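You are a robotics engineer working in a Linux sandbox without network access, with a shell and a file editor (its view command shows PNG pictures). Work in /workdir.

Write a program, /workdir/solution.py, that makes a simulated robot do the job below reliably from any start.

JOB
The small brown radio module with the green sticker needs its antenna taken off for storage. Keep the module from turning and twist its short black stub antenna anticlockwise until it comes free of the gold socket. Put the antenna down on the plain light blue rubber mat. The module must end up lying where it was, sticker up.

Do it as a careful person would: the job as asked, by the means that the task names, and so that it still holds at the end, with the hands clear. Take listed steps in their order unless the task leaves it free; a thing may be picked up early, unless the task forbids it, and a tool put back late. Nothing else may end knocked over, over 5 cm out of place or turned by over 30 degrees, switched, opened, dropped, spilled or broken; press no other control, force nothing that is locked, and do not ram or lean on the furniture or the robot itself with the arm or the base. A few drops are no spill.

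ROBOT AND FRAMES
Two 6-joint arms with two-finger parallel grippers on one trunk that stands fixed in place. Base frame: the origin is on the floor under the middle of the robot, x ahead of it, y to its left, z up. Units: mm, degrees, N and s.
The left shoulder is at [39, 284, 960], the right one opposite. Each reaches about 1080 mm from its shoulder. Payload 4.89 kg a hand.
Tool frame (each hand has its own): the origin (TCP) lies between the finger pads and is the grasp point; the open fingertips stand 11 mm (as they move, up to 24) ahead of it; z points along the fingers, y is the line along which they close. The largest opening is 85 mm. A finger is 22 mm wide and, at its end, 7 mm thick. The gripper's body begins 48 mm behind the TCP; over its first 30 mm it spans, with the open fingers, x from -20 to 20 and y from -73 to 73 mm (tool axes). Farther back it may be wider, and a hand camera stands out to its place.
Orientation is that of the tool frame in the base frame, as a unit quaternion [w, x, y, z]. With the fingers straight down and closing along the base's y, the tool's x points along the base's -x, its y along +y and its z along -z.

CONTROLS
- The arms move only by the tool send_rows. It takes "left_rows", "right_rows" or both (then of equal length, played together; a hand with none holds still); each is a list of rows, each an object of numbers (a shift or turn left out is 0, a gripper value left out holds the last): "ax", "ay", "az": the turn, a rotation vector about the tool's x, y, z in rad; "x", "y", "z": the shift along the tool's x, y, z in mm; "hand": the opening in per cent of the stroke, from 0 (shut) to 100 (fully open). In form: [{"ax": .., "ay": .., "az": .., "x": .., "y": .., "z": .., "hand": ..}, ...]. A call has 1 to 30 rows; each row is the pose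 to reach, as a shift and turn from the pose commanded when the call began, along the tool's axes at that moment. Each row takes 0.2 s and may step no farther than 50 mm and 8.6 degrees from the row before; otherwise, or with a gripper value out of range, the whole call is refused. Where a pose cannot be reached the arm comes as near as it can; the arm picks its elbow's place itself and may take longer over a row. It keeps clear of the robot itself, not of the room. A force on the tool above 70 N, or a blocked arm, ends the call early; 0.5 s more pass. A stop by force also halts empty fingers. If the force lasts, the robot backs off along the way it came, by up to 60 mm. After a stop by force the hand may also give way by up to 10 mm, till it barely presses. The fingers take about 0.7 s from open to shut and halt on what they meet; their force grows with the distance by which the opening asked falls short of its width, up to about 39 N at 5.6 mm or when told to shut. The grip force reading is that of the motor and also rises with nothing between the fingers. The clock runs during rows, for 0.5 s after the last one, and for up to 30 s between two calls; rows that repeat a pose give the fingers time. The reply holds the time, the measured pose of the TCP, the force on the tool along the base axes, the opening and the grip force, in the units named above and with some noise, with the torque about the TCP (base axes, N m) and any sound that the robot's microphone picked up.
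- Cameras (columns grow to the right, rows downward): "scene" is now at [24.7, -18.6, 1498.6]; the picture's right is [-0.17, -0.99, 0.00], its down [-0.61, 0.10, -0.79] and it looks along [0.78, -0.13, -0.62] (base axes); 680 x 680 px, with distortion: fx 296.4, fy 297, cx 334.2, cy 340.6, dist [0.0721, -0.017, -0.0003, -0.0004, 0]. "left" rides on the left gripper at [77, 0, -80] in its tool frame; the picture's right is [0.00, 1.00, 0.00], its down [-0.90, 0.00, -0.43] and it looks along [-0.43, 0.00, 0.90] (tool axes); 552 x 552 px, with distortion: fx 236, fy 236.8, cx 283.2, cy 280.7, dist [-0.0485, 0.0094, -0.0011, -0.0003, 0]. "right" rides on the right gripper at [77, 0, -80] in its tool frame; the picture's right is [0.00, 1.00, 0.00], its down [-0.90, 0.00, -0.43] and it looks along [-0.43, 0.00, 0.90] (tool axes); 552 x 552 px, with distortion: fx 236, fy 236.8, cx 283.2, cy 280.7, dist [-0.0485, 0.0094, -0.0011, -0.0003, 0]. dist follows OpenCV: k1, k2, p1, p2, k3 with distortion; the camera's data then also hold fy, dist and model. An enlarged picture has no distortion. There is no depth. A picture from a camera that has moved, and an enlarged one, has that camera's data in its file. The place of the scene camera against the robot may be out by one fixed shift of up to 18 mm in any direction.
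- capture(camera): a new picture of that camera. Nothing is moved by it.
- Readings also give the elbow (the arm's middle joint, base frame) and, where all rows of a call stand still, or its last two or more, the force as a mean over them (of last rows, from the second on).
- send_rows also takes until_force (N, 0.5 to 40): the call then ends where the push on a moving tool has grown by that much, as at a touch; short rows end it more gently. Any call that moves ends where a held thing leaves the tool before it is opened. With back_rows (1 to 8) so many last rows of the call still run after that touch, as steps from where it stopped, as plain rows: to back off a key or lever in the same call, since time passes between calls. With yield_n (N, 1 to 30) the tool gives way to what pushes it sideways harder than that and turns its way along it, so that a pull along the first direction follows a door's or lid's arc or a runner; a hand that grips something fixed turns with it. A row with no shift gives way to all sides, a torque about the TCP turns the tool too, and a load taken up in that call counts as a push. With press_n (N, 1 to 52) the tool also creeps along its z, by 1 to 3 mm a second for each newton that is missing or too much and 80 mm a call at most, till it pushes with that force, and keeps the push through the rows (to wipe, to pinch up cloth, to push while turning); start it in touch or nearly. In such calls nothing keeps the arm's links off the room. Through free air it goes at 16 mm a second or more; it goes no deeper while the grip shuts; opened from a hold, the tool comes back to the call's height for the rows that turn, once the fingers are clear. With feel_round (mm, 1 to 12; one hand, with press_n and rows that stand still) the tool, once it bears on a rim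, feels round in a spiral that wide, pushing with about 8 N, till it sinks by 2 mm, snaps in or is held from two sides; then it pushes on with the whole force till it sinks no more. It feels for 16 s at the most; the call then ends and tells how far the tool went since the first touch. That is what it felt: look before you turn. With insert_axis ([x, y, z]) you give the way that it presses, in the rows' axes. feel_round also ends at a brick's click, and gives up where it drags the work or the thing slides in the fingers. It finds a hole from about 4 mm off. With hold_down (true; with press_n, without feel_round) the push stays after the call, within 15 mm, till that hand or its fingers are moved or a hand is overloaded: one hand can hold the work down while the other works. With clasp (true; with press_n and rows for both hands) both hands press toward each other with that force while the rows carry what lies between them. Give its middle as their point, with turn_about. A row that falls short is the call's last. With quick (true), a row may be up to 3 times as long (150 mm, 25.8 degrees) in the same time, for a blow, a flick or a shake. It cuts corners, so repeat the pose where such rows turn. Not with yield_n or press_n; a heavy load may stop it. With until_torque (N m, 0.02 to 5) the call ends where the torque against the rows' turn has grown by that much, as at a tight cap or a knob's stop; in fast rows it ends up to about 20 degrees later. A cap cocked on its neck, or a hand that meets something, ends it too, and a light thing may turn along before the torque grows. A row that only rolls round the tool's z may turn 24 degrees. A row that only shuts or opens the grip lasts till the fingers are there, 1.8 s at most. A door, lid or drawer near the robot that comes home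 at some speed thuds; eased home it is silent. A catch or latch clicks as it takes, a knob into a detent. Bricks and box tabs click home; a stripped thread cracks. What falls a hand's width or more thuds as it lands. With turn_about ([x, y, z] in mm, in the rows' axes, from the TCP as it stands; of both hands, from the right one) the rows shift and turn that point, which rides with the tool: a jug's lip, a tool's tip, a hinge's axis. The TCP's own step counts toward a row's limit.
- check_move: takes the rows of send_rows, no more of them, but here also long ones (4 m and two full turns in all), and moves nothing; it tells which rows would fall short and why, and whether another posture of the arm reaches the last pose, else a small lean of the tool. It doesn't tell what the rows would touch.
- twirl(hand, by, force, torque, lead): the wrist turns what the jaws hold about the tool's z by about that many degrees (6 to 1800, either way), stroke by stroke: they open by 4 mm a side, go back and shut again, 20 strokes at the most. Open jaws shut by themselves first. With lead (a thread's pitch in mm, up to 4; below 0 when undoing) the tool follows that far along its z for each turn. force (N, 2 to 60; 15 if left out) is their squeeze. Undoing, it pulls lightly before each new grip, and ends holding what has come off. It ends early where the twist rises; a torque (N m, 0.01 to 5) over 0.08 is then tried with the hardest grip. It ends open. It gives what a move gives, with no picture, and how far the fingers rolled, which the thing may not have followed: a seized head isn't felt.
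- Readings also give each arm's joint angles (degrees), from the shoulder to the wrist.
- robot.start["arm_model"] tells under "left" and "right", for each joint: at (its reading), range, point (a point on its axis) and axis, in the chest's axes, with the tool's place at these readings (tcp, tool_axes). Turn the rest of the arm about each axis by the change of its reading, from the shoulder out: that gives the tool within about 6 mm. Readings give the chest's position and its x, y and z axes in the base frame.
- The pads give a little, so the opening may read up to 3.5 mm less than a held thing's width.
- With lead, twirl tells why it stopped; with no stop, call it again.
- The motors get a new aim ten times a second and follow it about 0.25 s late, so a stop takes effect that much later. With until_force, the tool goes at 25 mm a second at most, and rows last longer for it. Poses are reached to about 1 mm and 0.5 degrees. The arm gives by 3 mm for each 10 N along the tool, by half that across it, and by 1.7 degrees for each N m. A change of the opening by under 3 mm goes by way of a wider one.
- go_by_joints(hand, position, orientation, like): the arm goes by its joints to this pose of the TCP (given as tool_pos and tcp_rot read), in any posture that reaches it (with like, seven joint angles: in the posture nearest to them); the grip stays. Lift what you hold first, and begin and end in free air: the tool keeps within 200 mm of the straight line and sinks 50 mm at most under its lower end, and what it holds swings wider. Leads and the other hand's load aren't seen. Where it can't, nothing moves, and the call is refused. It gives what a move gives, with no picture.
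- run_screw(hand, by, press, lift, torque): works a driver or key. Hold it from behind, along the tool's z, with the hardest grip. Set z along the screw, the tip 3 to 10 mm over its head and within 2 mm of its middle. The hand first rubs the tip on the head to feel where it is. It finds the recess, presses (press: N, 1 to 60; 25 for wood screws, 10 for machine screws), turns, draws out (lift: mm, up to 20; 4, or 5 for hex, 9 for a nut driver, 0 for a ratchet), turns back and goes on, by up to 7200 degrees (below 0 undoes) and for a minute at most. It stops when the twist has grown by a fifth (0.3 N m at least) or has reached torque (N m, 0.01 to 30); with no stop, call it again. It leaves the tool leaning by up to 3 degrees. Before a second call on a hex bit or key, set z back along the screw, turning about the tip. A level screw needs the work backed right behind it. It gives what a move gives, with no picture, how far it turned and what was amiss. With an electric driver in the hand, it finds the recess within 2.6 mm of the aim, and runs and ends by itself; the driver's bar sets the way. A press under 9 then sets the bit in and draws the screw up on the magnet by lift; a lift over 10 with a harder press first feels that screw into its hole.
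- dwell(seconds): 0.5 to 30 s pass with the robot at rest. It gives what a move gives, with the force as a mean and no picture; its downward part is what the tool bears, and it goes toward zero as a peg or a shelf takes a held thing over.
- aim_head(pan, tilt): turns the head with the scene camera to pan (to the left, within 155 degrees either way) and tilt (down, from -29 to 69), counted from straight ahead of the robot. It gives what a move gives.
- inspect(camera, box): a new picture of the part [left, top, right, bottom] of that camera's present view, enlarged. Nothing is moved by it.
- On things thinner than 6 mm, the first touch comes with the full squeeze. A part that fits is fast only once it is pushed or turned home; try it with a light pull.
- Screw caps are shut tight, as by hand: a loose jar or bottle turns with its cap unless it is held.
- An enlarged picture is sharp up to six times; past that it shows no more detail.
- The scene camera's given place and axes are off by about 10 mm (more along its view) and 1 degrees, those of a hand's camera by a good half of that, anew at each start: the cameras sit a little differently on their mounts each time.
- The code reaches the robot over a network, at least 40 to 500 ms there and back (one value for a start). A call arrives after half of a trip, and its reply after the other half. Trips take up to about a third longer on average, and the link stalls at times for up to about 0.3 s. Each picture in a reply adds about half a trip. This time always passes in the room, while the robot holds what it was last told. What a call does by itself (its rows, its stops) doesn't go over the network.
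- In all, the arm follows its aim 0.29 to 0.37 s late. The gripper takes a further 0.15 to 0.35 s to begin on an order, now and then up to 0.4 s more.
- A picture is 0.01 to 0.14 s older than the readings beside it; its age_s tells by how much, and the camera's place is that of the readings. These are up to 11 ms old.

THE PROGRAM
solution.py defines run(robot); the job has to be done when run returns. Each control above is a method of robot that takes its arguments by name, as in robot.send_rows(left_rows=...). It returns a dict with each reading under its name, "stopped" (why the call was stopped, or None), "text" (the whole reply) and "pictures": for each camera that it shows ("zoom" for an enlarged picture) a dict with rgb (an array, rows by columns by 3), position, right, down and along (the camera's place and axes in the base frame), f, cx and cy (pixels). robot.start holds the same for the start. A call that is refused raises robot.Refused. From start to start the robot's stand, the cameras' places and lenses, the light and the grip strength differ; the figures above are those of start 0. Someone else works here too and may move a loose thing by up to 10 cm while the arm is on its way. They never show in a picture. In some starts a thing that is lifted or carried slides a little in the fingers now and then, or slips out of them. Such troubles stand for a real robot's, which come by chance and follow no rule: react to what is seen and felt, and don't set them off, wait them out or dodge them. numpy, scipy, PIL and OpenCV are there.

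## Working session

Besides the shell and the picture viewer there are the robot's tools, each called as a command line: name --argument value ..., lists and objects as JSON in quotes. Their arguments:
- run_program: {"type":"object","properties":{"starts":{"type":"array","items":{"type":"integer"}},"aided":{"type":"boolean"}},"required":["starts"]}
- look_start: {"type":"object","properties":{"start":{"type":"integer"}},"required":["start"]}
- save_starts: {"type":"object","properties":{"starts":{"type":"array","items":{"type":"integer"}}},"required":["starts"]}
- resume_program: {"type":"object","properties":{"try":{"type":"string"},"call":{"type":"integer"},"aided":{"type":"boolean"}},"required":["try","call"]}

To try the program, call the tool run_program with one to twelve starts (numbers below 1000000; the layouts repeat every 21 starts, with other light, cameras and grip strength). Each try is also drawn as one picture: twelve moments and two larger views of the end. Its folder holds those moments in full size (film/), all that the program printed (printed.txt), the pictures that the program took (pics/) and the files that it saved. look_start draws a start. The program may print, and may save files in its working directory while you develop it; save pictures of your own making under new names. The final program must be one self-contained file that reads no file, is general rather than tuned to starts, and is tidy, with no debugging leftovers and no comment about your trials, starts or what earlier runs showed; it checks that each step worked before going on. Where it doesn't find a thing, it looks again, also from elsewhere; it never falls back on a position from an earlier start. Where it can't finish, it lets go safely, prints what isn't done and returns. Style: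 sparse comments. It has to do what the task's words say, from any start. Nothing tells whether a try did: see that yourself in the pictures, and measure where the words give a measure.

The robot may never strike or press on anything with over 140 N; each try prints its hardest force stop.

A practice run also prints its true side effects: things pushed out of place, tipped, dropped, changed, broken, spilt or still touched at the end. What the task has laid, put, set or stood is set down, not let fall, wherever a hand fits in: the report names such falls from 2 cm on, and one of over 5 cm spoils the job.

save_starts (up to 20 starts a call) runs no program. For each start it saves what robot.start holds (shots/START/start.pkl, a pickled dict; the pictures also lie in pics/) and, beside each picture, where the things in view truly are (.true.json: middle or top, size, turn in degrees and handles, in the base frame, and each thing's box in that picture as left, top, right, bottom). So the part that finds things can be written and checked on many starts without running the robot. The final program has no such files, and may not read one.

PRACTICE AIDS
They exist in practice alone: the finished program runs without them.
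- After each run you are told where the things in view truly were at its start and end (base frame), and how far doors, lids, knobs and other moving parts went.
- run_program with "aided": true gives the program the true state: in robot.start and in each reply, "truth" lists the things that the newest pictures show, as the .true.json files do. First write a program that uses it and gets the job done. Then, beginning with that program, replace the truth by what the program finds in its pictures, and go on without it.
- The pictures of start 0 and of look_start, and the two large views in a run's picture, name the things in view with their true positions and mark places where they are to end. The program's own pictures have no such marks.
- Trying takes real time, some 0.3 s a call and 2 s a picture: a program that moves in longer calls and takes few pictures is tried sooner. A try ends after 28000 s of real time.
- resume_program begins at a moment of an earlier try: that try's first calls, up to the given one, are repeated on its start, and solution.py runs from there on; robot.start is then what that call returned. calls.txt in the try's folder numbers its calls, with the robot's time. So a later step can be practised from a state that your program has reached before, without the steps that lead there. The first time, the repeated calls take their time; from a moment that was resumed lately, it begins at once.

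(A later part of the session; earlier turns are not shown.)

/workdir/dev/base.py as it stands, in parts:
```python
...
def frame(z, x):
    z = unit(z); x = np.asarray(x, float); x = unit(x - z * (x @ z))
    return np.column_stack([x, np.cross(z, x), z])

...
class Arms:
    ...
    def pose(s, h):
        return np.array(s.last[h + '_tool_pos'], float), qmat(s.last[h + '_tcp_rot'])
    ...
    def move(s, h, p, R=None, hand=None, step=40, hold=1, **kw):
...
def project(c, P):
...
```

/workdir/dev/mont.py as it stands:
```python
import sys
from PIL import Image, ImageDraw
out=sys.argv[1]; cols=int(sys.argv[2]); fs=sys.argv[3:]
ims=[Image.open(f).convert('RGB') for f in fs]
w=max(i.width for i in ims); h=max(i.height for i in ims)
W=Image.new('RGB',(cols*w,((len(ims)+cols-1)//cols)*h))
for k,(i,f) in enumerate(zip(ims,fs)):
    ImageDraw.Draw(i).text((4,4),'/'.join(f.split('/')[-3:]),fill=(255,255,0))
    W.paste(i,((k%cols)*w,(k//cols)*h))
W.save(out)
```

```bash
cd /workdir; cat dev/base.py > solution.py; cat >> solution.py <<'EOF'

def run(robot):
    A = Arms(robot)
    D = frame([0,0,-1],[-1,0,0])
    A.move('left', np.array([450,520,1100.]), D)
    A.move('right', np.array([450,-520,1100.]), D)
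    for pan in (35, 0, -35):
        r = robot.aim_head(pan=pan, tilt=35)
        print(r['pictures'].keys())
        r = robot.capture(camera='scene')
        for box in ([140,230,340,430],[340,230,540,430]):
            r = robot.inspect(camera='scene', box=box)
            print(sorted(t['name'] for t in r['truth']))
EOF
```

```text
(no output)
```

run_program --starts '[1]' --aided true

```text
start 1: the program ran to its end; ended at 11 s after 14 calls; force stops 0; side effects: none; picture: runs/005_start1/film.png
truly, at the start (base frame, mm): radio module middle [741.0, 180.0, 805.0], turned 0.0 degrees; stub antenna middle [757.0, 171.0, 832.0], turned 0.0 degrees; blue repair board middle [740.0, -300.0, 801.0], turned -90.0 degrees; flux pen middle [826.0, -86.0, 806.0], turned -88.0 degrees; coin cell marked C middle [865.0, 528.0, 802.0], turned 30.0 degrees; dark red radio development board middle [998.0, 304.0, 808.0], turned 2.0 degrees; mini USB plug middle [996.0, 374.0, 811.0], turned -178.0 degrees; coin cell marked B middle [853.0, 564.0, 802.0], turned 30.0 degrees; soldering iron cord middle [957.0, -253.0, 807.0]; purple pasted board middle [915.0, -410.0, 801.0], turned -78.0 degrees; blue heat mat middle [900.0, -85.0, 801.0], turned -90.0 degrees; flux brush middle [881.0, 46.0, 806.0], turned -10.0 degrees; coin cell marked A middle [865.0, 600.0, 802.0], turned 30.0 degrees; alcohol dispenser middle [990.0, 65.0, 842.0], turned -90.0 degrees; three-wire serial plug middle [1077.0, 272.0, 816.0], turned 91.0 degrees; black USB lead middle [1047.0, 455.0, 818.0]
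truly, at the end (base frame, mm): radio module middle [741.0, 180.0, 805.0], turned 0.0 degrees
truly, parts that move: TARE key slides from 0 (shut) to 2 (open) mm: -0 at the start, -0 to -0 on the way, -0 at the end
dict_keys([])
['radio module']
['radio module']
dict_keys([])
['radio module']
['radio module']
dict_keys([])
['radio module']
['radio module']
```

```bash
cd /workdir; python3 dev/mont.py pics/a.png 3 runs/005_start1/pics/*zoom.png; python3 dev/mont.py pics/b.png 3 runs/004_start1/pics/*.png
```

```text
(no output)
```

View /workdir/pics/a.png

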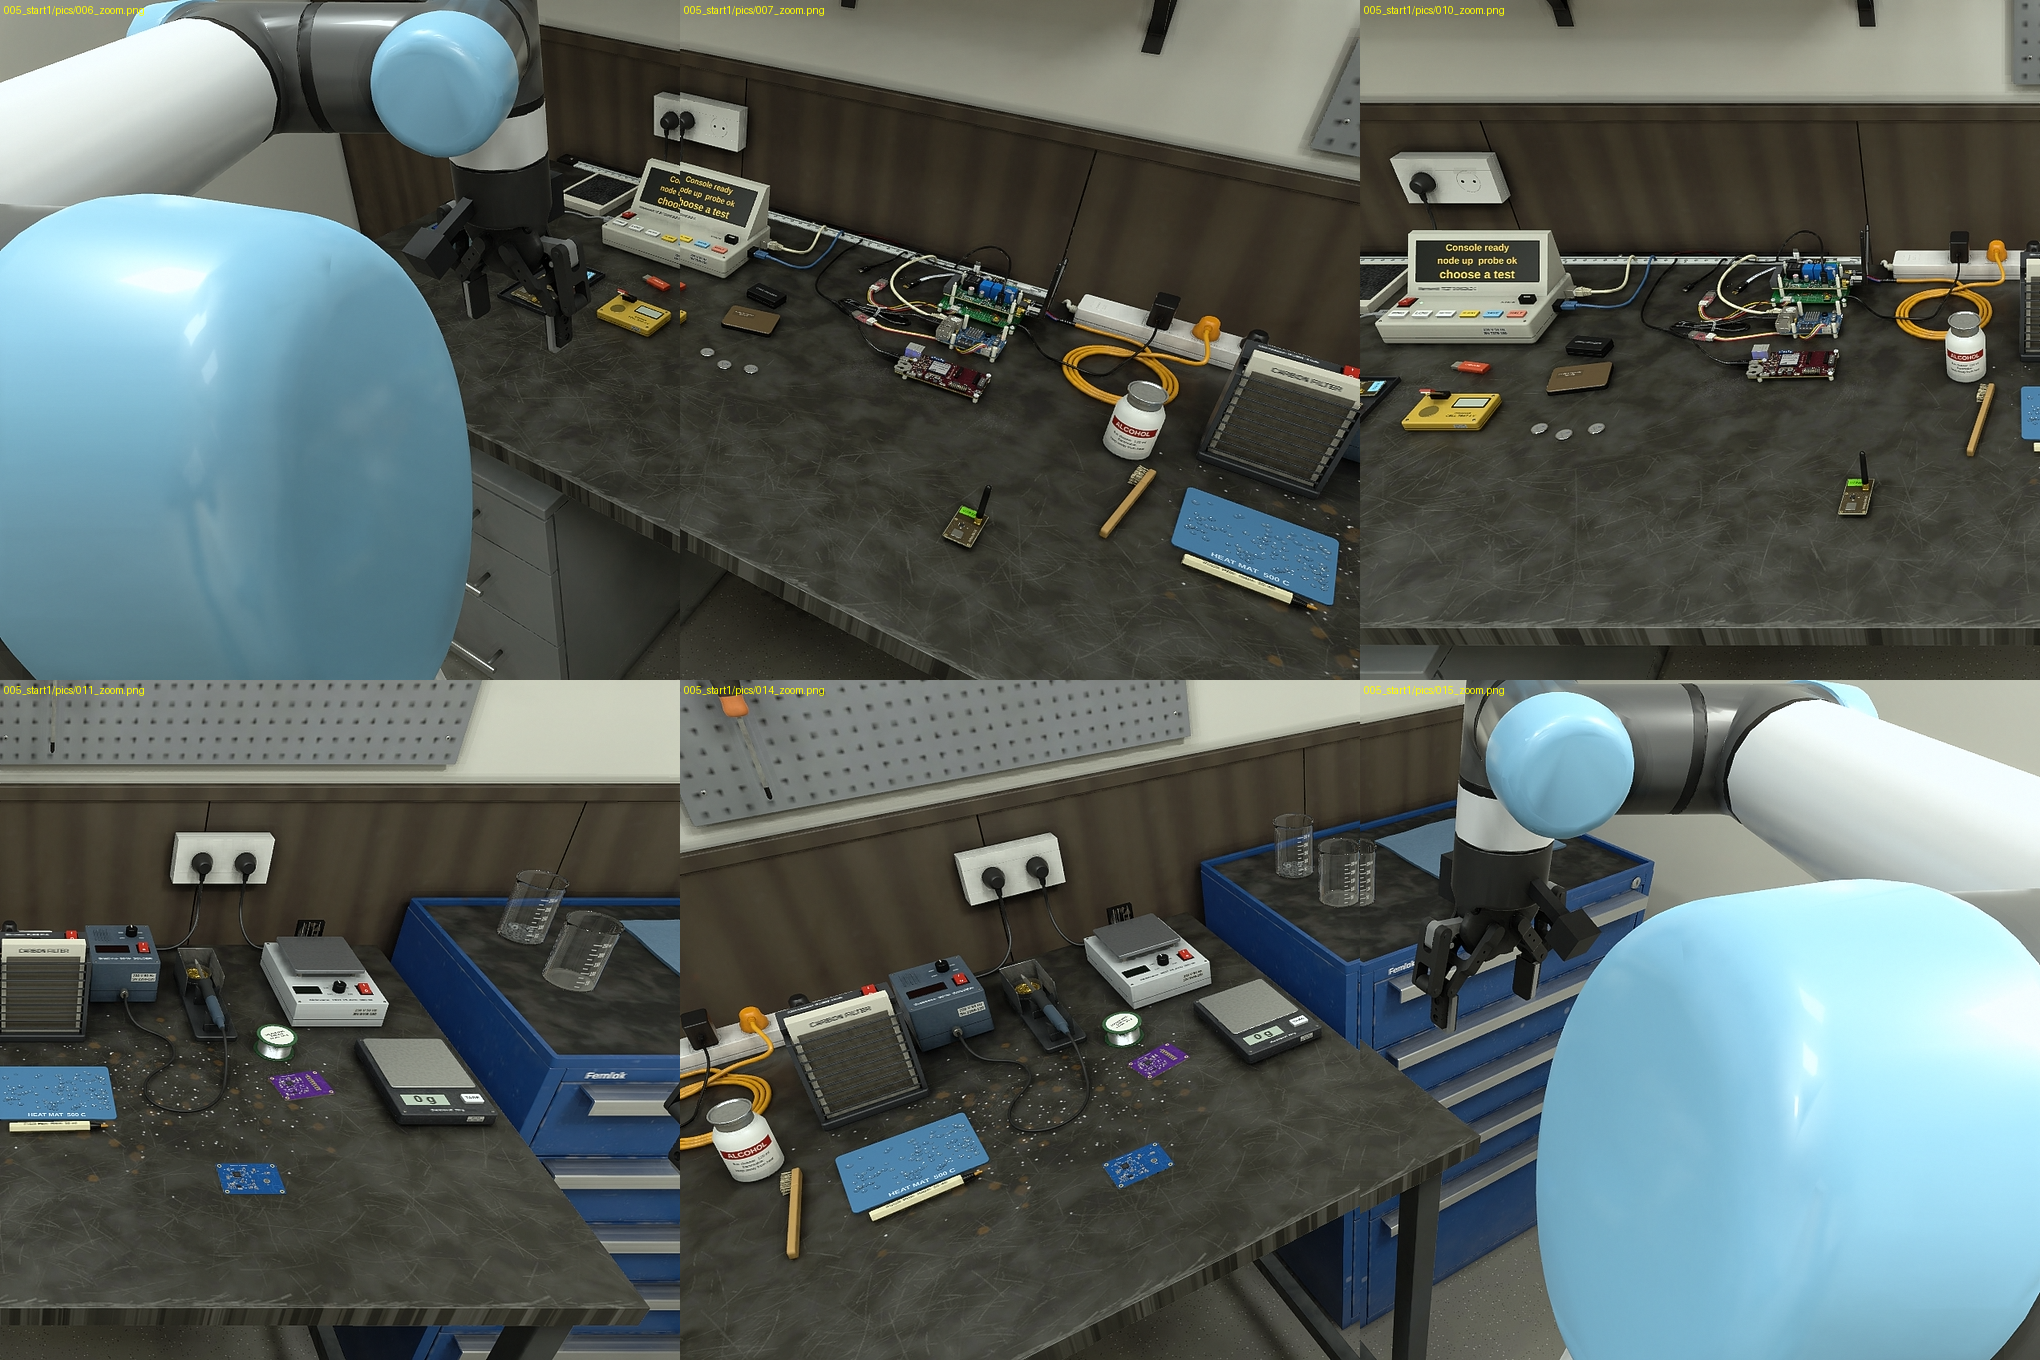

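View /workdir/pics/b.png

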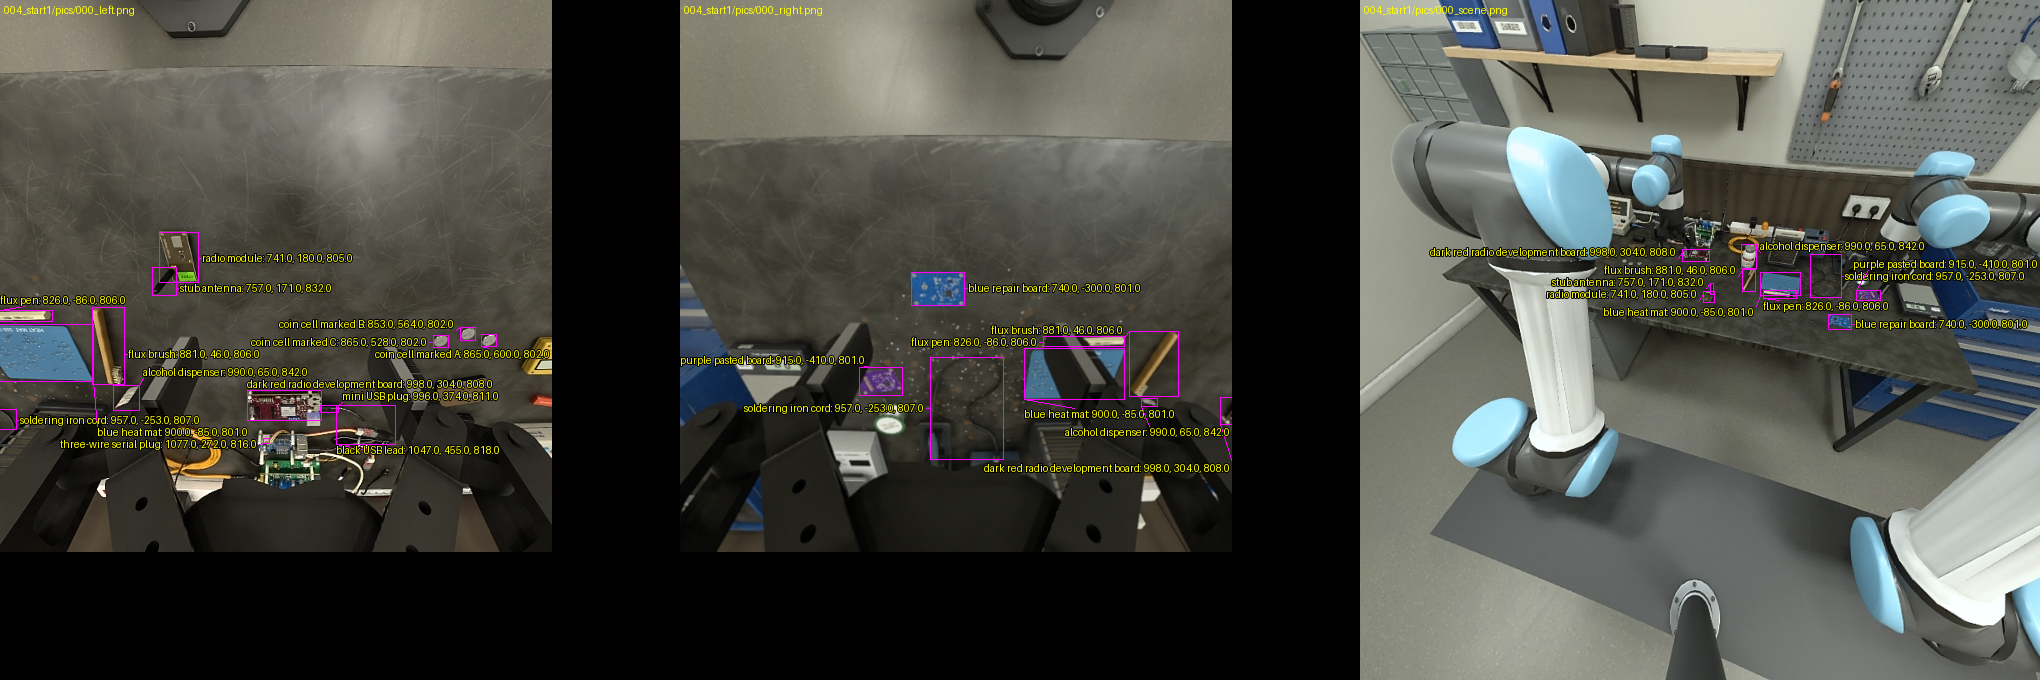

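```bash
cd /workdir; cat dev/base.py > solution.py; cat >> solution.py <<'EOF'

def run(robot):
    A = Arms(robot)
    D = frame([0,0,-1],[-1,0,0])
    A.move('left', np.array([600,-50+200,1000.]), D)
    A.move('right', np.array([750,-150,950.]), D)
    r = robot.aim_head(pan=-48, tilt=22)
    r = robot.capture(camera='scene')
    r = robot.inspect(camera='scene', box=[270,270,410,410])
    r = robot.aim_head(pan=45, tilt=25)
    r = robot.capture(camera='scene')
    r = robot.inspect(camera='scene', box=[220,220,460,460])
    A.move('right', np.array([700,-800,1150.]), frame([0.3,-0.7,-0.6],[0,0,1]) if 0 else frame([0.2,-0.5,-0.8],[-1,0.3,0]))
    r = robot.capture(camera='right')
    print(r['text'])
    print(r['truth'])
    for h in ('right','left'):
      for p,R in [([950,-185,830],D),([920,-185,830],D),([950,-185,900],D),([950,-185,830],frame([0.3,0,-1],[-1,0,0]))]:
        rows = A.rows(h, np.array(p,float), R, 1)
        r = robot.check_move(**{h+'_rows':rows})
        print(h,p,r)
EOF
```

```text
(no output)
```

run_program --starts '[0]' --aided true

```text
start 0: the program ran to its end; ended at 20 s after 18 calls; force stops 0; side effects: none; picture: runs/006_start0/film.png
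truly, at the start (base frame, mm): radio module middle [791.0, 80.0, 805.0], turned 0.0 degrees; stub antenna middle [807.0, 71.0, 832.0], turned 0.0 degrees; blue repair board middle [790.0, -400.0, 801.0], turned -90.0 degrees; flux pen middle [876.0, -186.0, 806.0], turned -88.0 degrees; coin cell marked C middle [915.0, 428.0, 802.0], turned 30.0 degrees
truly, at the end (base frame, mm): radio module middle [791.0, 80.0, 805.0], turned 0.0 degrees; stub antenna middle [807.0, 71.0, 832.0], turned 0.0 degrees; TARE key middle [911.0, -703.0, 822.0], slid to -0.0 (shut 0.0, open 2.0); flux brush middle [931.0, -54.0, 806.0], turned -10.0 degrees
truly, parts that move: TARE key slides from 0 (shut) to 2 (open) mm: -0 at the start, -0 to -0 on the way, -0 at the end
me': 'stub antenna', 'centre': [807.0, 71.0, 832.0], 'size': [8.0, 8.0, 49.0], 'yaw': 0.0, 'tilt': 7, 'foot_top_z': [807.0, 857.0]}, {'name': 'TARE key', 'centre': [911.0, -703.0, 822.0], 'handles': [[911.0, -703.0, 824.0]], 'moves': 'slides', 'axis': [0.0, 0.0, -1.0], 'now': -0.0, 'shut_open': [0.0, 2.0]}, {'name': 'flux brush', 'centre': [931.0, -54.0, 806.0], 'size': [140.0, 13.0, 19.0], 'yaw': -10.0, 'tilt': 90, 'foot_top_z': [800.0, 813.0]}], 'pictures': {}}
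left [950, -185, 900] {'stopped': None, 'text': 'left hand would fall short: row 1 (row 1: joint 3 at its end (1 is at the shoulder); short by 183.0 mm and 0.0 degrees; no clear posture reaches the last pose from here)', 'left hand would fall short': 'row 1 (row 1: joint 3 at its end (1 is at the shoulder); short by 183.0 mm and 0.0 degrees; no clear posture reaches the last pose from here)', 'truth': [{'name': 'radio module', 'centre': [791.0, 80.0, 805.0], 'size': [66.0, 31.0, 9.0], 'yaw': 0.0, 'tilt': 7, 'foot_top_z': [796.0, 813.0]}, {'name': 'stub antenna', 'centre': [807.0, 71.0, 832.0], 'size': [8.0, 8.0, 49.0], 'yaw': 0.0, 'tilt': 7, 'foot_top_z': [807.0, 857.0]}, {'name': 'TARE key', 'centre': [911.0, -703.0, 822.0], 'handles': [[911.0, -703.0, 824.0]], 'moves': 'slides', 'axis': [0.0, 0.0, -1.0], 'now': -0.0, 'shut_open': [0.0, 2.0]}, {'name': 'flux brush', 'centre': [931.0, -54.0, 806.0], 'size': [140.0, 13.0, 19.0], 'yaw': -10.0, 'tilt': 90, 'foot_top_z': [800.0, 813.0]}], 'pictures': {}}
left [950, -185, 830] {'stopped': None, 'text': 'left hand would fall short: row 1 (row 1: joint 3 at its end (1 is at the shoulder); short by 126.0 mm and 4.0 degrees; no clear posture reaches the last pose from here)', 'left hand would fall short': 'row 1 (row 1: joint 3 at its end (1 is at the shoulder); short by 126.0 mm and 4.0 degrees; no clear posture reaches the last pose from here)', 'truth': [{'name': 'radio module', 'centre': [791.0, 80.0, 805.0], 'size': [66.0, 31.0, 9.0], 'yaw': 0.0, 'tilt': 7, 'foot_top_z': [796.0, 813.0]}, {'name': 'stub antenna', 'centre': [807.0, 71.0, 832.0], 'size': [8.0, 8.0, 49.0], 'yaw': 0.0, 'tilt': 7, 'foot_top_z': [807.0, 857.0]}, {'name': 'TARE key', 'centre': [911.0, -703.0, 822.0], 'handles': [[911.0, -703.0, 824.0]], 'moves': 'slides',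 'axis': [0.0, 0.0, -1.0], 'now': -0.0, 'shut_open': [0.0, 2.0]}, {'name': 'flux brush', 'centre': [931.0, -54.0, 806.0], 'size': [140.0, 13.0, 19.0], 'yaw': -10.0, 'tilt': 90, 'foot_top_z': [800.0, 813.0]}], 'pictures': {}}
```

```bash
cd /workdir; grep -E "^(left|right) \[" runs/006_start0/printed.txt | cut -c1-250; python3 dev/mont.py pics/a.png 3 runs/006_start0/pics/*zoom.png $(ls runs/006_start0/pics/*right.png | tail -1)
```

```text
right [950, -185, 830] {'stopped': None, 'text': 'every row is in reach', 'every row is in reach': '', 'truth': [{'name': 'radio module', 'centre': [791.0, 80.0, 805.0], 'size': [66.0, 31.0, 9.0], 'yaw': 0.0, 'tilt': 7, 'foot_top_z': [796.0, 813.0]},
right [920, -185, 830] {'stopped': None, 'text': 'every row is in reach', 'every row is in reach': '', 'truth': [{'name': 'radio module', 'centre': [791.0, 80.0, 805.0], 'size': [66.0, 31.0, 9.0], 'yaw': 0.0, 'tilt': 7, 'foot_top_z': [796.0, 813.0]},
right [950, -185, 900] {'stopped': None, 'text': 'right hand would fall short: row 1 (row 1: joint 3 at its end (1 is at the shoulder); short by 21.0 mm and 1.0 degrees; no clear posture reaches the last pose from here; it does with the tool turned b
right [950, -185, 830] {'stopped': None, 'text': 'every row is in reach', 'every row is in reach': '', 'truth': [{'name': 'radio module', 'centre': [791.0, 80.0, 805.0], 'size': [66.0, 31.0, 9.0], 'yaw': 0.0, 'tilt': 7, 'foot_top_z': [796.0, 813.0]},
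left [950, -185, 830] {'stopped': None, 'text': 'left hand would fall short: row 1 (row 1: joint 3 at its end (1 is at the shoulder); short by 177.0 mm and 0.0 degrees; no clear posture reaches the last pose from here)', 'left hand would fall short':
left [920, -185, 830] {'stopped': None, 'text': 'left hand would fall short: row 1 (row 1: joint 3 at its end (1 is at the shoulder); short by 151.0 mm and 0.0 degrees; no clear posture reaches the last pose from here)', 'left hand would fall short':
left [950, -185, 900] {'stopped': None, 'text': 'left hand would fall short: row 1 (row 1: joint 3 at its end (1 is at the shoulder); short by 183.0 mm and 0.0 degrees; no clear posture reaches the last pose from here)', 'left hand would fall short':
left [950, -185, 830] {'stopped': None, 'text': 'left hand would fall short: row 1 (row 1: joint 3 at its end (1 is at the shoulder); short by 126.0 mm and 4.0 degrees; no clear posture reaches the last pose from here)', 'left hand would fall short':
```

View /workdir/pics/a.png

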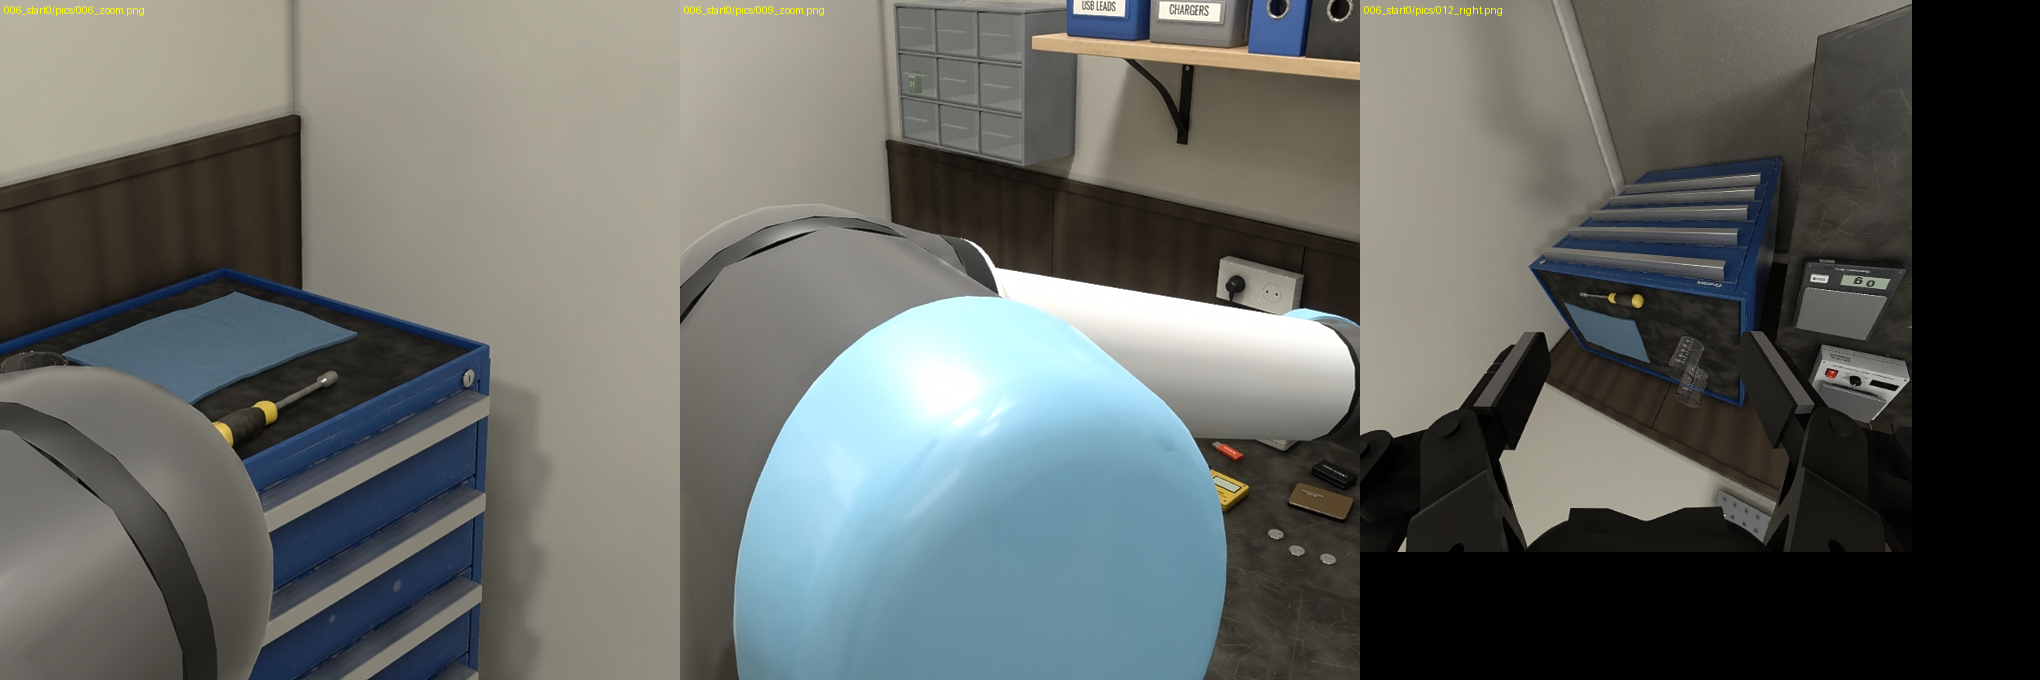

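```bash
cd /workdir; python3 -c "
import cv2
a=cv2.imread('runs/003_start0/pics/007_zoom.png')[40:450,160:390]
a=cv2.resize(a,None,fx=3,fy=3,interpolation=cv2.INTER_CUBIC)
b=cv2.imread('runs/003_start0/pics/014_zoom.png')[90:500,80:480]
b=cv2.resize(b,None,fx=3,fy=3,interpolation=cv2.INTER_CUBIC)
import numpy as np
b=(255*(b/255.)**0.6).astype('uint8')
cv2.imwrite('pics/a.png',np.hstack([a,b]))
"
```

```text
(no output)
```

View /workdir/pics/a.png

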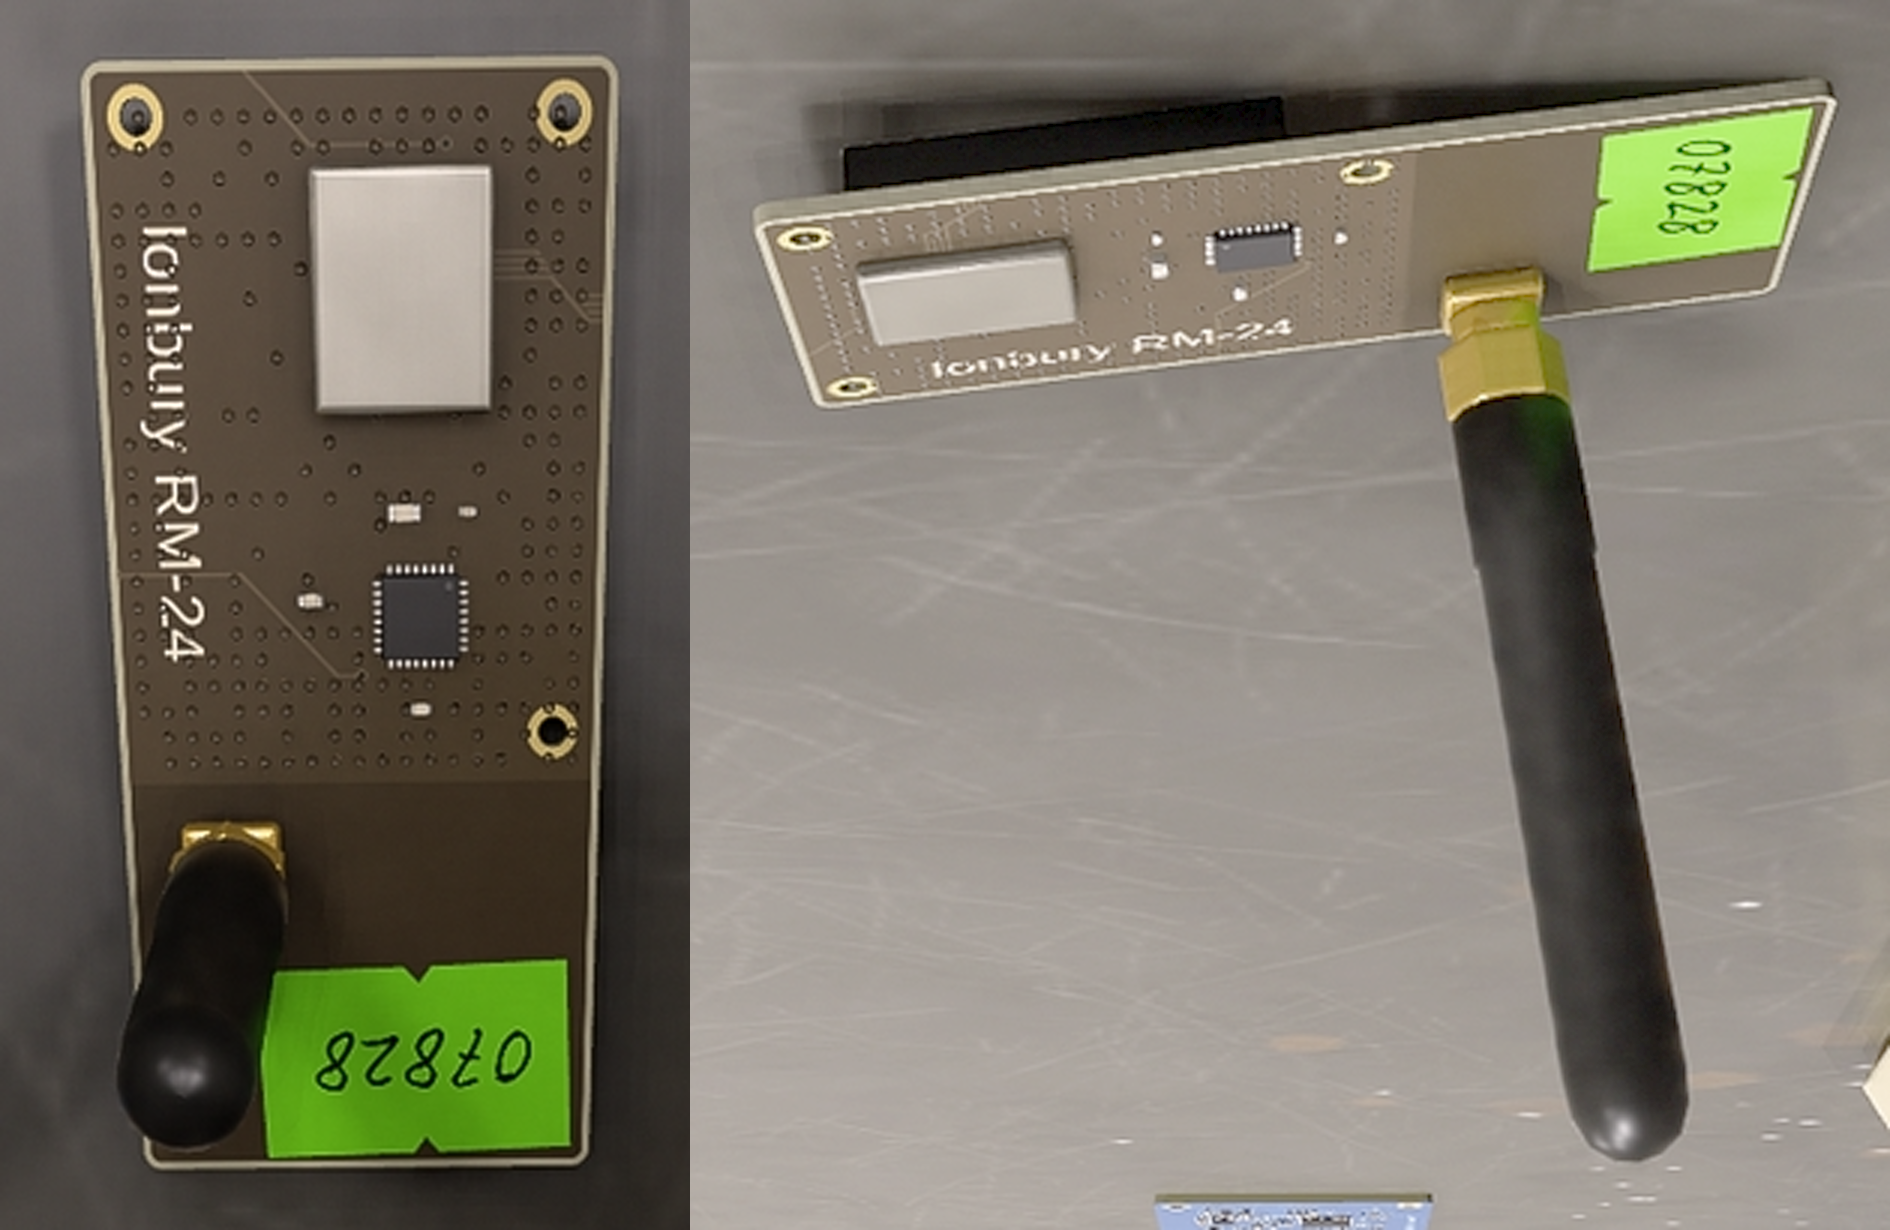

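```bash
cd /workdir; cat dev/base.py > solution.py; cat >> solution.py <<'EOF'

def brief(r, h):
    return {k[len(h)+1:]: v for k, v in r.items() if k.startswith(h + '_') and 'elbow' not in k}

def tr(r):
    return [(t['name'], t['centre'], t['yaw'], t['tilt']) for t in r.get('truth', []) if t['name'] in ('radio module', 'stub antenna')]

def run(robot):
    A = Arms(robot)
    T = {t['name']: t for t in robot.start['truth']}
    M = np.array(T['radio module']['centre']); N = np.array(T['stub antenna']['centre'])
    def look(h, tgt, w, c=None):
        c = robot.capture(camera=h)['pictures'][h]
        u, v = project(c, tgt)
        r = robot.inspect(camera=h, box=[int(u-w), int(v-w), int(u+w), int(v+w)])
        print('look', h, tr(r))
    th = np.radians(50)
    RR = frame([np.cos(th), 0, -np.sin(th)], [-1, 0, 0])
    corner = np.array([M[0] - 24, M[1], 801.5])
    P = corner - 22.5 * RR[:, 2] - 11 * RR[:, 0]
    A.move('left', M + [0, 150, 120], frame([0,0,-1],[0,1,0]))
    A.move('right', P + [-20, 0, 90], RR, hand=55)
    r = A.move('right', P + [0, 0, 12], RR, hand=55, hold=3)
    print(brief(r, 'right'), P)
    look('right', M, 80)
    r = A.move('right', P + [0, 0, -8], RR, step=2, until_force=3)
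    print(r['text'])
    p, R = A.pose('right')
    r = A.move('right', p + [0, 0, 2.0], RR, hold=3)
    print(brief(r, 'right'))
    A.move('left', M + [0, 110, 60], frame([0,-0.4,-0.9],[0,1,0]))
    look('left', M + [0,0,15], 70)
    r = A.move('right', A.cmd['right'][0], RR, hand=0, hold=6)
    print(r['text'])
    look('left', M + [0,0,15], 70)
    look('right', M, 80)
    ax = np.array([np.sin(np.radians(7)), 0, np.cos(np.radians(7))])
    top = N + 24.5 * ax
    RL = frame(-ax, [0, 1, 0])
    A.move('left', top + [0, 60, 70], RL, hand=25)
    r = A.move('left', top + 60*ax, RL, hand=25)
    print(r['text'])
    for a in range(-60, 241, 30):
        for up in (6, -4, -14):
            R = frame(-ax, [np.cos(np.radians(a)), np.sin(np.radians(a)), 0])
            rows = A.rows('left', top + up*ax, R, 1)
            print(a, up, robot.check_move(left_rows=rows)['text'])
    c = robot.capture(camera='scene')['pictures']['scene']
    look('scene', M + [0,0,60], 60)
    look('left', M + [0,0,15], 70)
EOF
```

```text
(no output)
```

run_program --starts '[0]' --aided true

```text
start 0: the program ran to its end; ended at 43 s after 55 calls; force stops 0; side effects: radio module is still touched; picture: runs/007_start0/film.png
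truly, at the start (base frame, mm): radio module middle [791.0, 80.0, 805.0], turned 0.0 degrees; stub antenna middle [807.0, 71.0, 832.0], turned 0.0 degrees; blue repair board middle [790.0, -400.0, 801.0], turned -90.0 degrees; flux pen middle [876.0, -186.0, 806.0], turned -88.0 degrees; coin cell marked C middle [915.0, 428.0, 802.0], turned 30.0 degrees
truly, at the end (base frame, mm): radio module middle [791.0, 80.0, 805.0], turned -1.0 degrees; stub antenna middle [807.0, 71.0, 832.0], turned -1.0 degrees; flux brush middle [931.0, -54.0, 806.0], turned -10.0 degrees; alcohol dispenser middle [1040.0, -35.0, 842.0], turned -90.0 degrees; flux pen middle [876.0, -186.0, 806.0], turned -88.0 degrees; dark red radio development board middle [1048.0, 204.0, 808.0], turned 2.0 degrees; blue heat mat middle [950.0, -185.0, 801.0], turned -90.0 degrees; mini USB plug middle [1046.0, 274.0, 811.0], turned -178.0 degrees; clogged fume filter middle [1079.0, -172.0, 882.0], turned -90.0 degrees; blue computer board middle [1153.0, 199.0, 815.0], turned 1.0 degrees; fume fan middle [1100.0, -172.0, 869.0], turned -90.0 degrees; black USB-A plug middle [1151.0, 260.0, 821.0], turned -179.0 degrees; computer power lead middle [1211.0, 61.0, 813.0]; orange mains cable middle [1206.0, 1.0, 805.0]; black USB lead middle [1096.0, 355.0, 818.0]; black USB lead middle [1149.0, 311.0, 815.0]
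truly, parts that move: development board RESET button slides from 0 (shut) to 1 (open) mm: -0 at the start, -0 to -0 on the way, -0 at the end; BTN0 button slides from 0 (shut) to 1 (open) mm: -0 at the start, -0 to -0 on the way, -0 at the end
p_rot: [0.341, -0.002, 0.94, 0.001]
right_wrist_force: [0.0, -1.1, 0.6]
right_wrist_torque: [0.0, 0.04, 0.04]
right_width: 31.7
right_finger_force: 38.9
right_joint angles: [32.0, 54.7, 0.0, 75.5, 165.7, 109.7, 25.4]
right_elbow: [350.0, -231.5, 1207.6]
left joints allow a turn about the tool's z of: [100.0, -250.0]
chest position: [0.0, 0.1, 959.9]
chest axes: [[1.0, -0.0001, 0.0], [0.0001, 1.0, 0.0], [0.0, 0.0, 1.0]]
head pan, tilt: [-9.5, 38.1]
-60 6 left hand would fall short: row 1 (row 1: joint 6 at its end (1 is at the shoulder); short by 17.0 mm and 50.0 degrees; another posture of the arm reaches the last pose)
-60 -4 left hand would fall short: row 1 (row 1: joint 6 at its end (1 is at the shoulder); short by 21.0 mm and 50.0 degrees; another posture of the arm reaches the last pose)
-60 -14 left hand would fall short: row 1 (row 1: joint 6 at its end (1 is at the shoulder); short by 24.0 mm and 50.0 degrees; another posture of the arm reaches the last pose)
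-30 6 left hand would fall short: row 1 (row 1: joint 6 at its end (1 is at the shoulder); short by 8.0 mm and 20.0 degrees; another posture of the arm reaches the last pose)
-30 -4 left hand would fall short: row 1 (row 1: joint 6 at its end (1 is at the shoulder); short by 10.0 mm and 20.0 degrees; another posture of the arm reaches the last pose)
-30 -14 left hand would fall short: row 1 (row 1: joint 6 at its end (1 is at the shoulder); short by 11.0 mm and 20.0 degrees; another posture of the arm reaches the last pose)
0 6 every row is in reach
0 -4 every row is in reach
0 -14 every row is in reach
30 6 every row is in reach
30 -4 every row is in reach
30 -14 every row is in reach
60 6 every row is in reach
60 -4 every row is in reach
60 -14 every row is in reach
90 6 every row is in reach
90 -4 every row is in reach
90 -14 every row is in reach
120 6 every row is in reach
120 -4 every row is in reach
120 -14 every row is in reach
150 6 every row is in reach
150 -4 every row is in reach
150 -14 every row is in reach
180 6 every row is in reach
180 -4 every row is in reach
180 -14 every row is in reach
210 6 every row is in reach
210 -4 every row is in reach
210 -14 every row is in reach
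240 6 every row is in reach
240 -4 every row is in reach
240 -14 every row is in reach
look scene [('radio module', [791.0, 80.0, 805.0], -1.0, 6), ('stub antenna', [807.0, 71.0, 832.0], -1.0, 6)]
look left [('radio module', [791.0, 80.0, 805.0], -1.0, 6), ('stub antenna', [807.0, 71.0, 832.0], -1.0, 6)]
```

```bash
cd /workdir; grep -vE "^(chest|head|left_elbow|right_elbow)" runs/007_start0/printed.txt | head -60 | cut -c1-330; python3 dev/mont.py pics/a.png 3 runs/007_start0/pics/*zoom.png
```

```text
{'tool_pos': [762.1, 80.1, 836.6], 'tcp_rot': [0.342, 0.002, 0.94, 0.0], 'wrist_force': [0.3, -0.3, -0.5], 'mean force': [0.04, -0.09, -0.13], 'wrist_torque': [0.04, -0.02, 0.0], 'width': 47.1, 'finger_force': 0.0, 'joint angles': [32.1, 53.8, 0.0, 75.3, 164.4, 110.0, 25.9]} [760.96376766  80.         825.80666368]
look right [('radio module', [791.0, 80.0, 805.0], 0.0, 7), ('stub antenna', [807.0, 71.0, 832.0], 0.0, 7)]
stopped stopped in row 10 (right hand): the force on the tool changed by as much as was asked; the commanded pose now lies on the row's line, as far along as the tool got
time: 13.2
left_tool_pos: [791.7, 230.1, 925.9]
left_tcp_rot: [-0.001, 0.707, 0.707, -0.001]
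left_wrist_force: [-0.2, 1.1, 0.2]
left_wrist_torque: [-0.02, 0.02, 0.03]
left_width: 85.0
left_finger_force: 0.1
left_joint angles: [4.3, 39.6, 0.0, 68.0, 107.5, 89.9, -85.7]
right_tool_pos: [761.2, 79.4, 823.5]
right_tcp_rot: [0.342, 0.003, 0.94, -0.001]
right_wrist_force: [-0.2, -0.3, 1.0]
right_wrist_torque: [-0.01, -0.02, -0.01]
right_width: 47.1
right_finger_force: 0.1
right_joint angles: [32.1, 54.8, 0.0, 75.5, 165.7, 110.1, 25.9]
right joints allow a turn about the tool's z of: [150.0, -200.0]
stopped in row 10 (right hand): the force on the tool changed by as much as was asked; the commanded pose now lies on the row's line, as far along as the tool got
{'tool_pos': [761.2, 80.3, 824.4], 'tcp_rot': [0.342, -0.002, 0.94, 0.001], 'wrist_force': [0.3, -1.1, -0.4], 'mean force': [-0.07, 0.16, -0.07], 'wrist_torque': [0.02, 0.01, -0.01], 'width': 47.1, 'finger_force': 0.1, 'joint angles': [32.0, 54.7, 0.0, 75.5, 165.8, 109.7, 25.4]}
look left [('radio module', [791.0, 80.0, 805.0], 0.0, 7), ('stub antenna', [807.0, 71.0, 832.0], 0.0, 7)]
time: 21.2
left_tool_pos: [791.8, 189.5, 865.4]
left_tcp_rot: [0.147, 0.692, 0.691, -0.147]
left_wrist_force: [0.1, 0.1, 0.2]
left_mean force: [-0.06, 0.0, 0.03]
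left_wrist_torque: [-0.02, 0.0, 0.0]
left_width: 85.0
left_finger_force: 0.0
left_joint angles: [-0.1, 42.5, 0.0, 76.0, 118.3, 66.0, -90.3]
right_tool_pos: [761.3, 80.3, 824.9]
right_tcp_rot: [0.342, -0.002, 0.94, 0.001]
right_wrist_force: [0.2, -0.6, 0.4]
right_mean force: [-0.07, -0.13, 0.08]
right_wrist_torque: [0.0, -0.03, -0.01]
right_width: 31.7
right_finger_force: 39.4
right_joint angles: [32.0, 54.7, 0.0, 75.5, 165.7, 109.7, 25.4]
right joints allow a turn about the tool's z of: [150.0, -200.0]
look left [('radio module', [791.0, 80.0, 805.0], -1.0, 6), ('stub antenna', [806.0, 71.0, 832.0], -1.0, 6)]
look right [('radio module', [791.0, 80.0, 805.0], -1.0, 6), ('stub antenna', [806.0, 71.0, 832.0], -1.0, 6)]
time: 27.3
left_tool_pos: [818.8, 70.7, 914.7]
left_tcp_rot: [-0.045, 0.707, 0.704, -0.044]
left_wrist_force: [0.3, -0.5, 0.2]
left_wrist_torque: [0.0, 0.01, 0.0]
left_width: 21.1
left_finger_force: 0.1
left_joint angles: [15.0, 58.2, 0.0, 34.3, 85.6, 88.2, -75.4]
right_tool_pos: [761.4, 80.1, 824.9]
right_tcp_rot: [0.341, -0.002, 0.94, 0.001]
right_wrist_force: [0.0, -1.1, 0.6]
right_wrist_torque: [0.0, 0.04, 0.04]
right_width: 31.7
right_finger_force: 38.9
right_joint angles: [32.0, 54.7, 0.0, 75.5, 165.7, 109.7, 25.4]
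left joints allow a turn about the tool's z of: [100.0, -250.0]
-60 6 left hand would fall short: row 1 (row 1: joint 6 at its end (1 is at the shoulder); short by 17.0 mm and 50.0 degrees; another posture of the arm reaches the last pose)
-60 -4 left hand would fall short: row 1 (row 1: joint 6 at its end (1 is at the shoulder); short by 21.0 mm and 50.0 degrees; another posture of the arm reaches the last pose)
```

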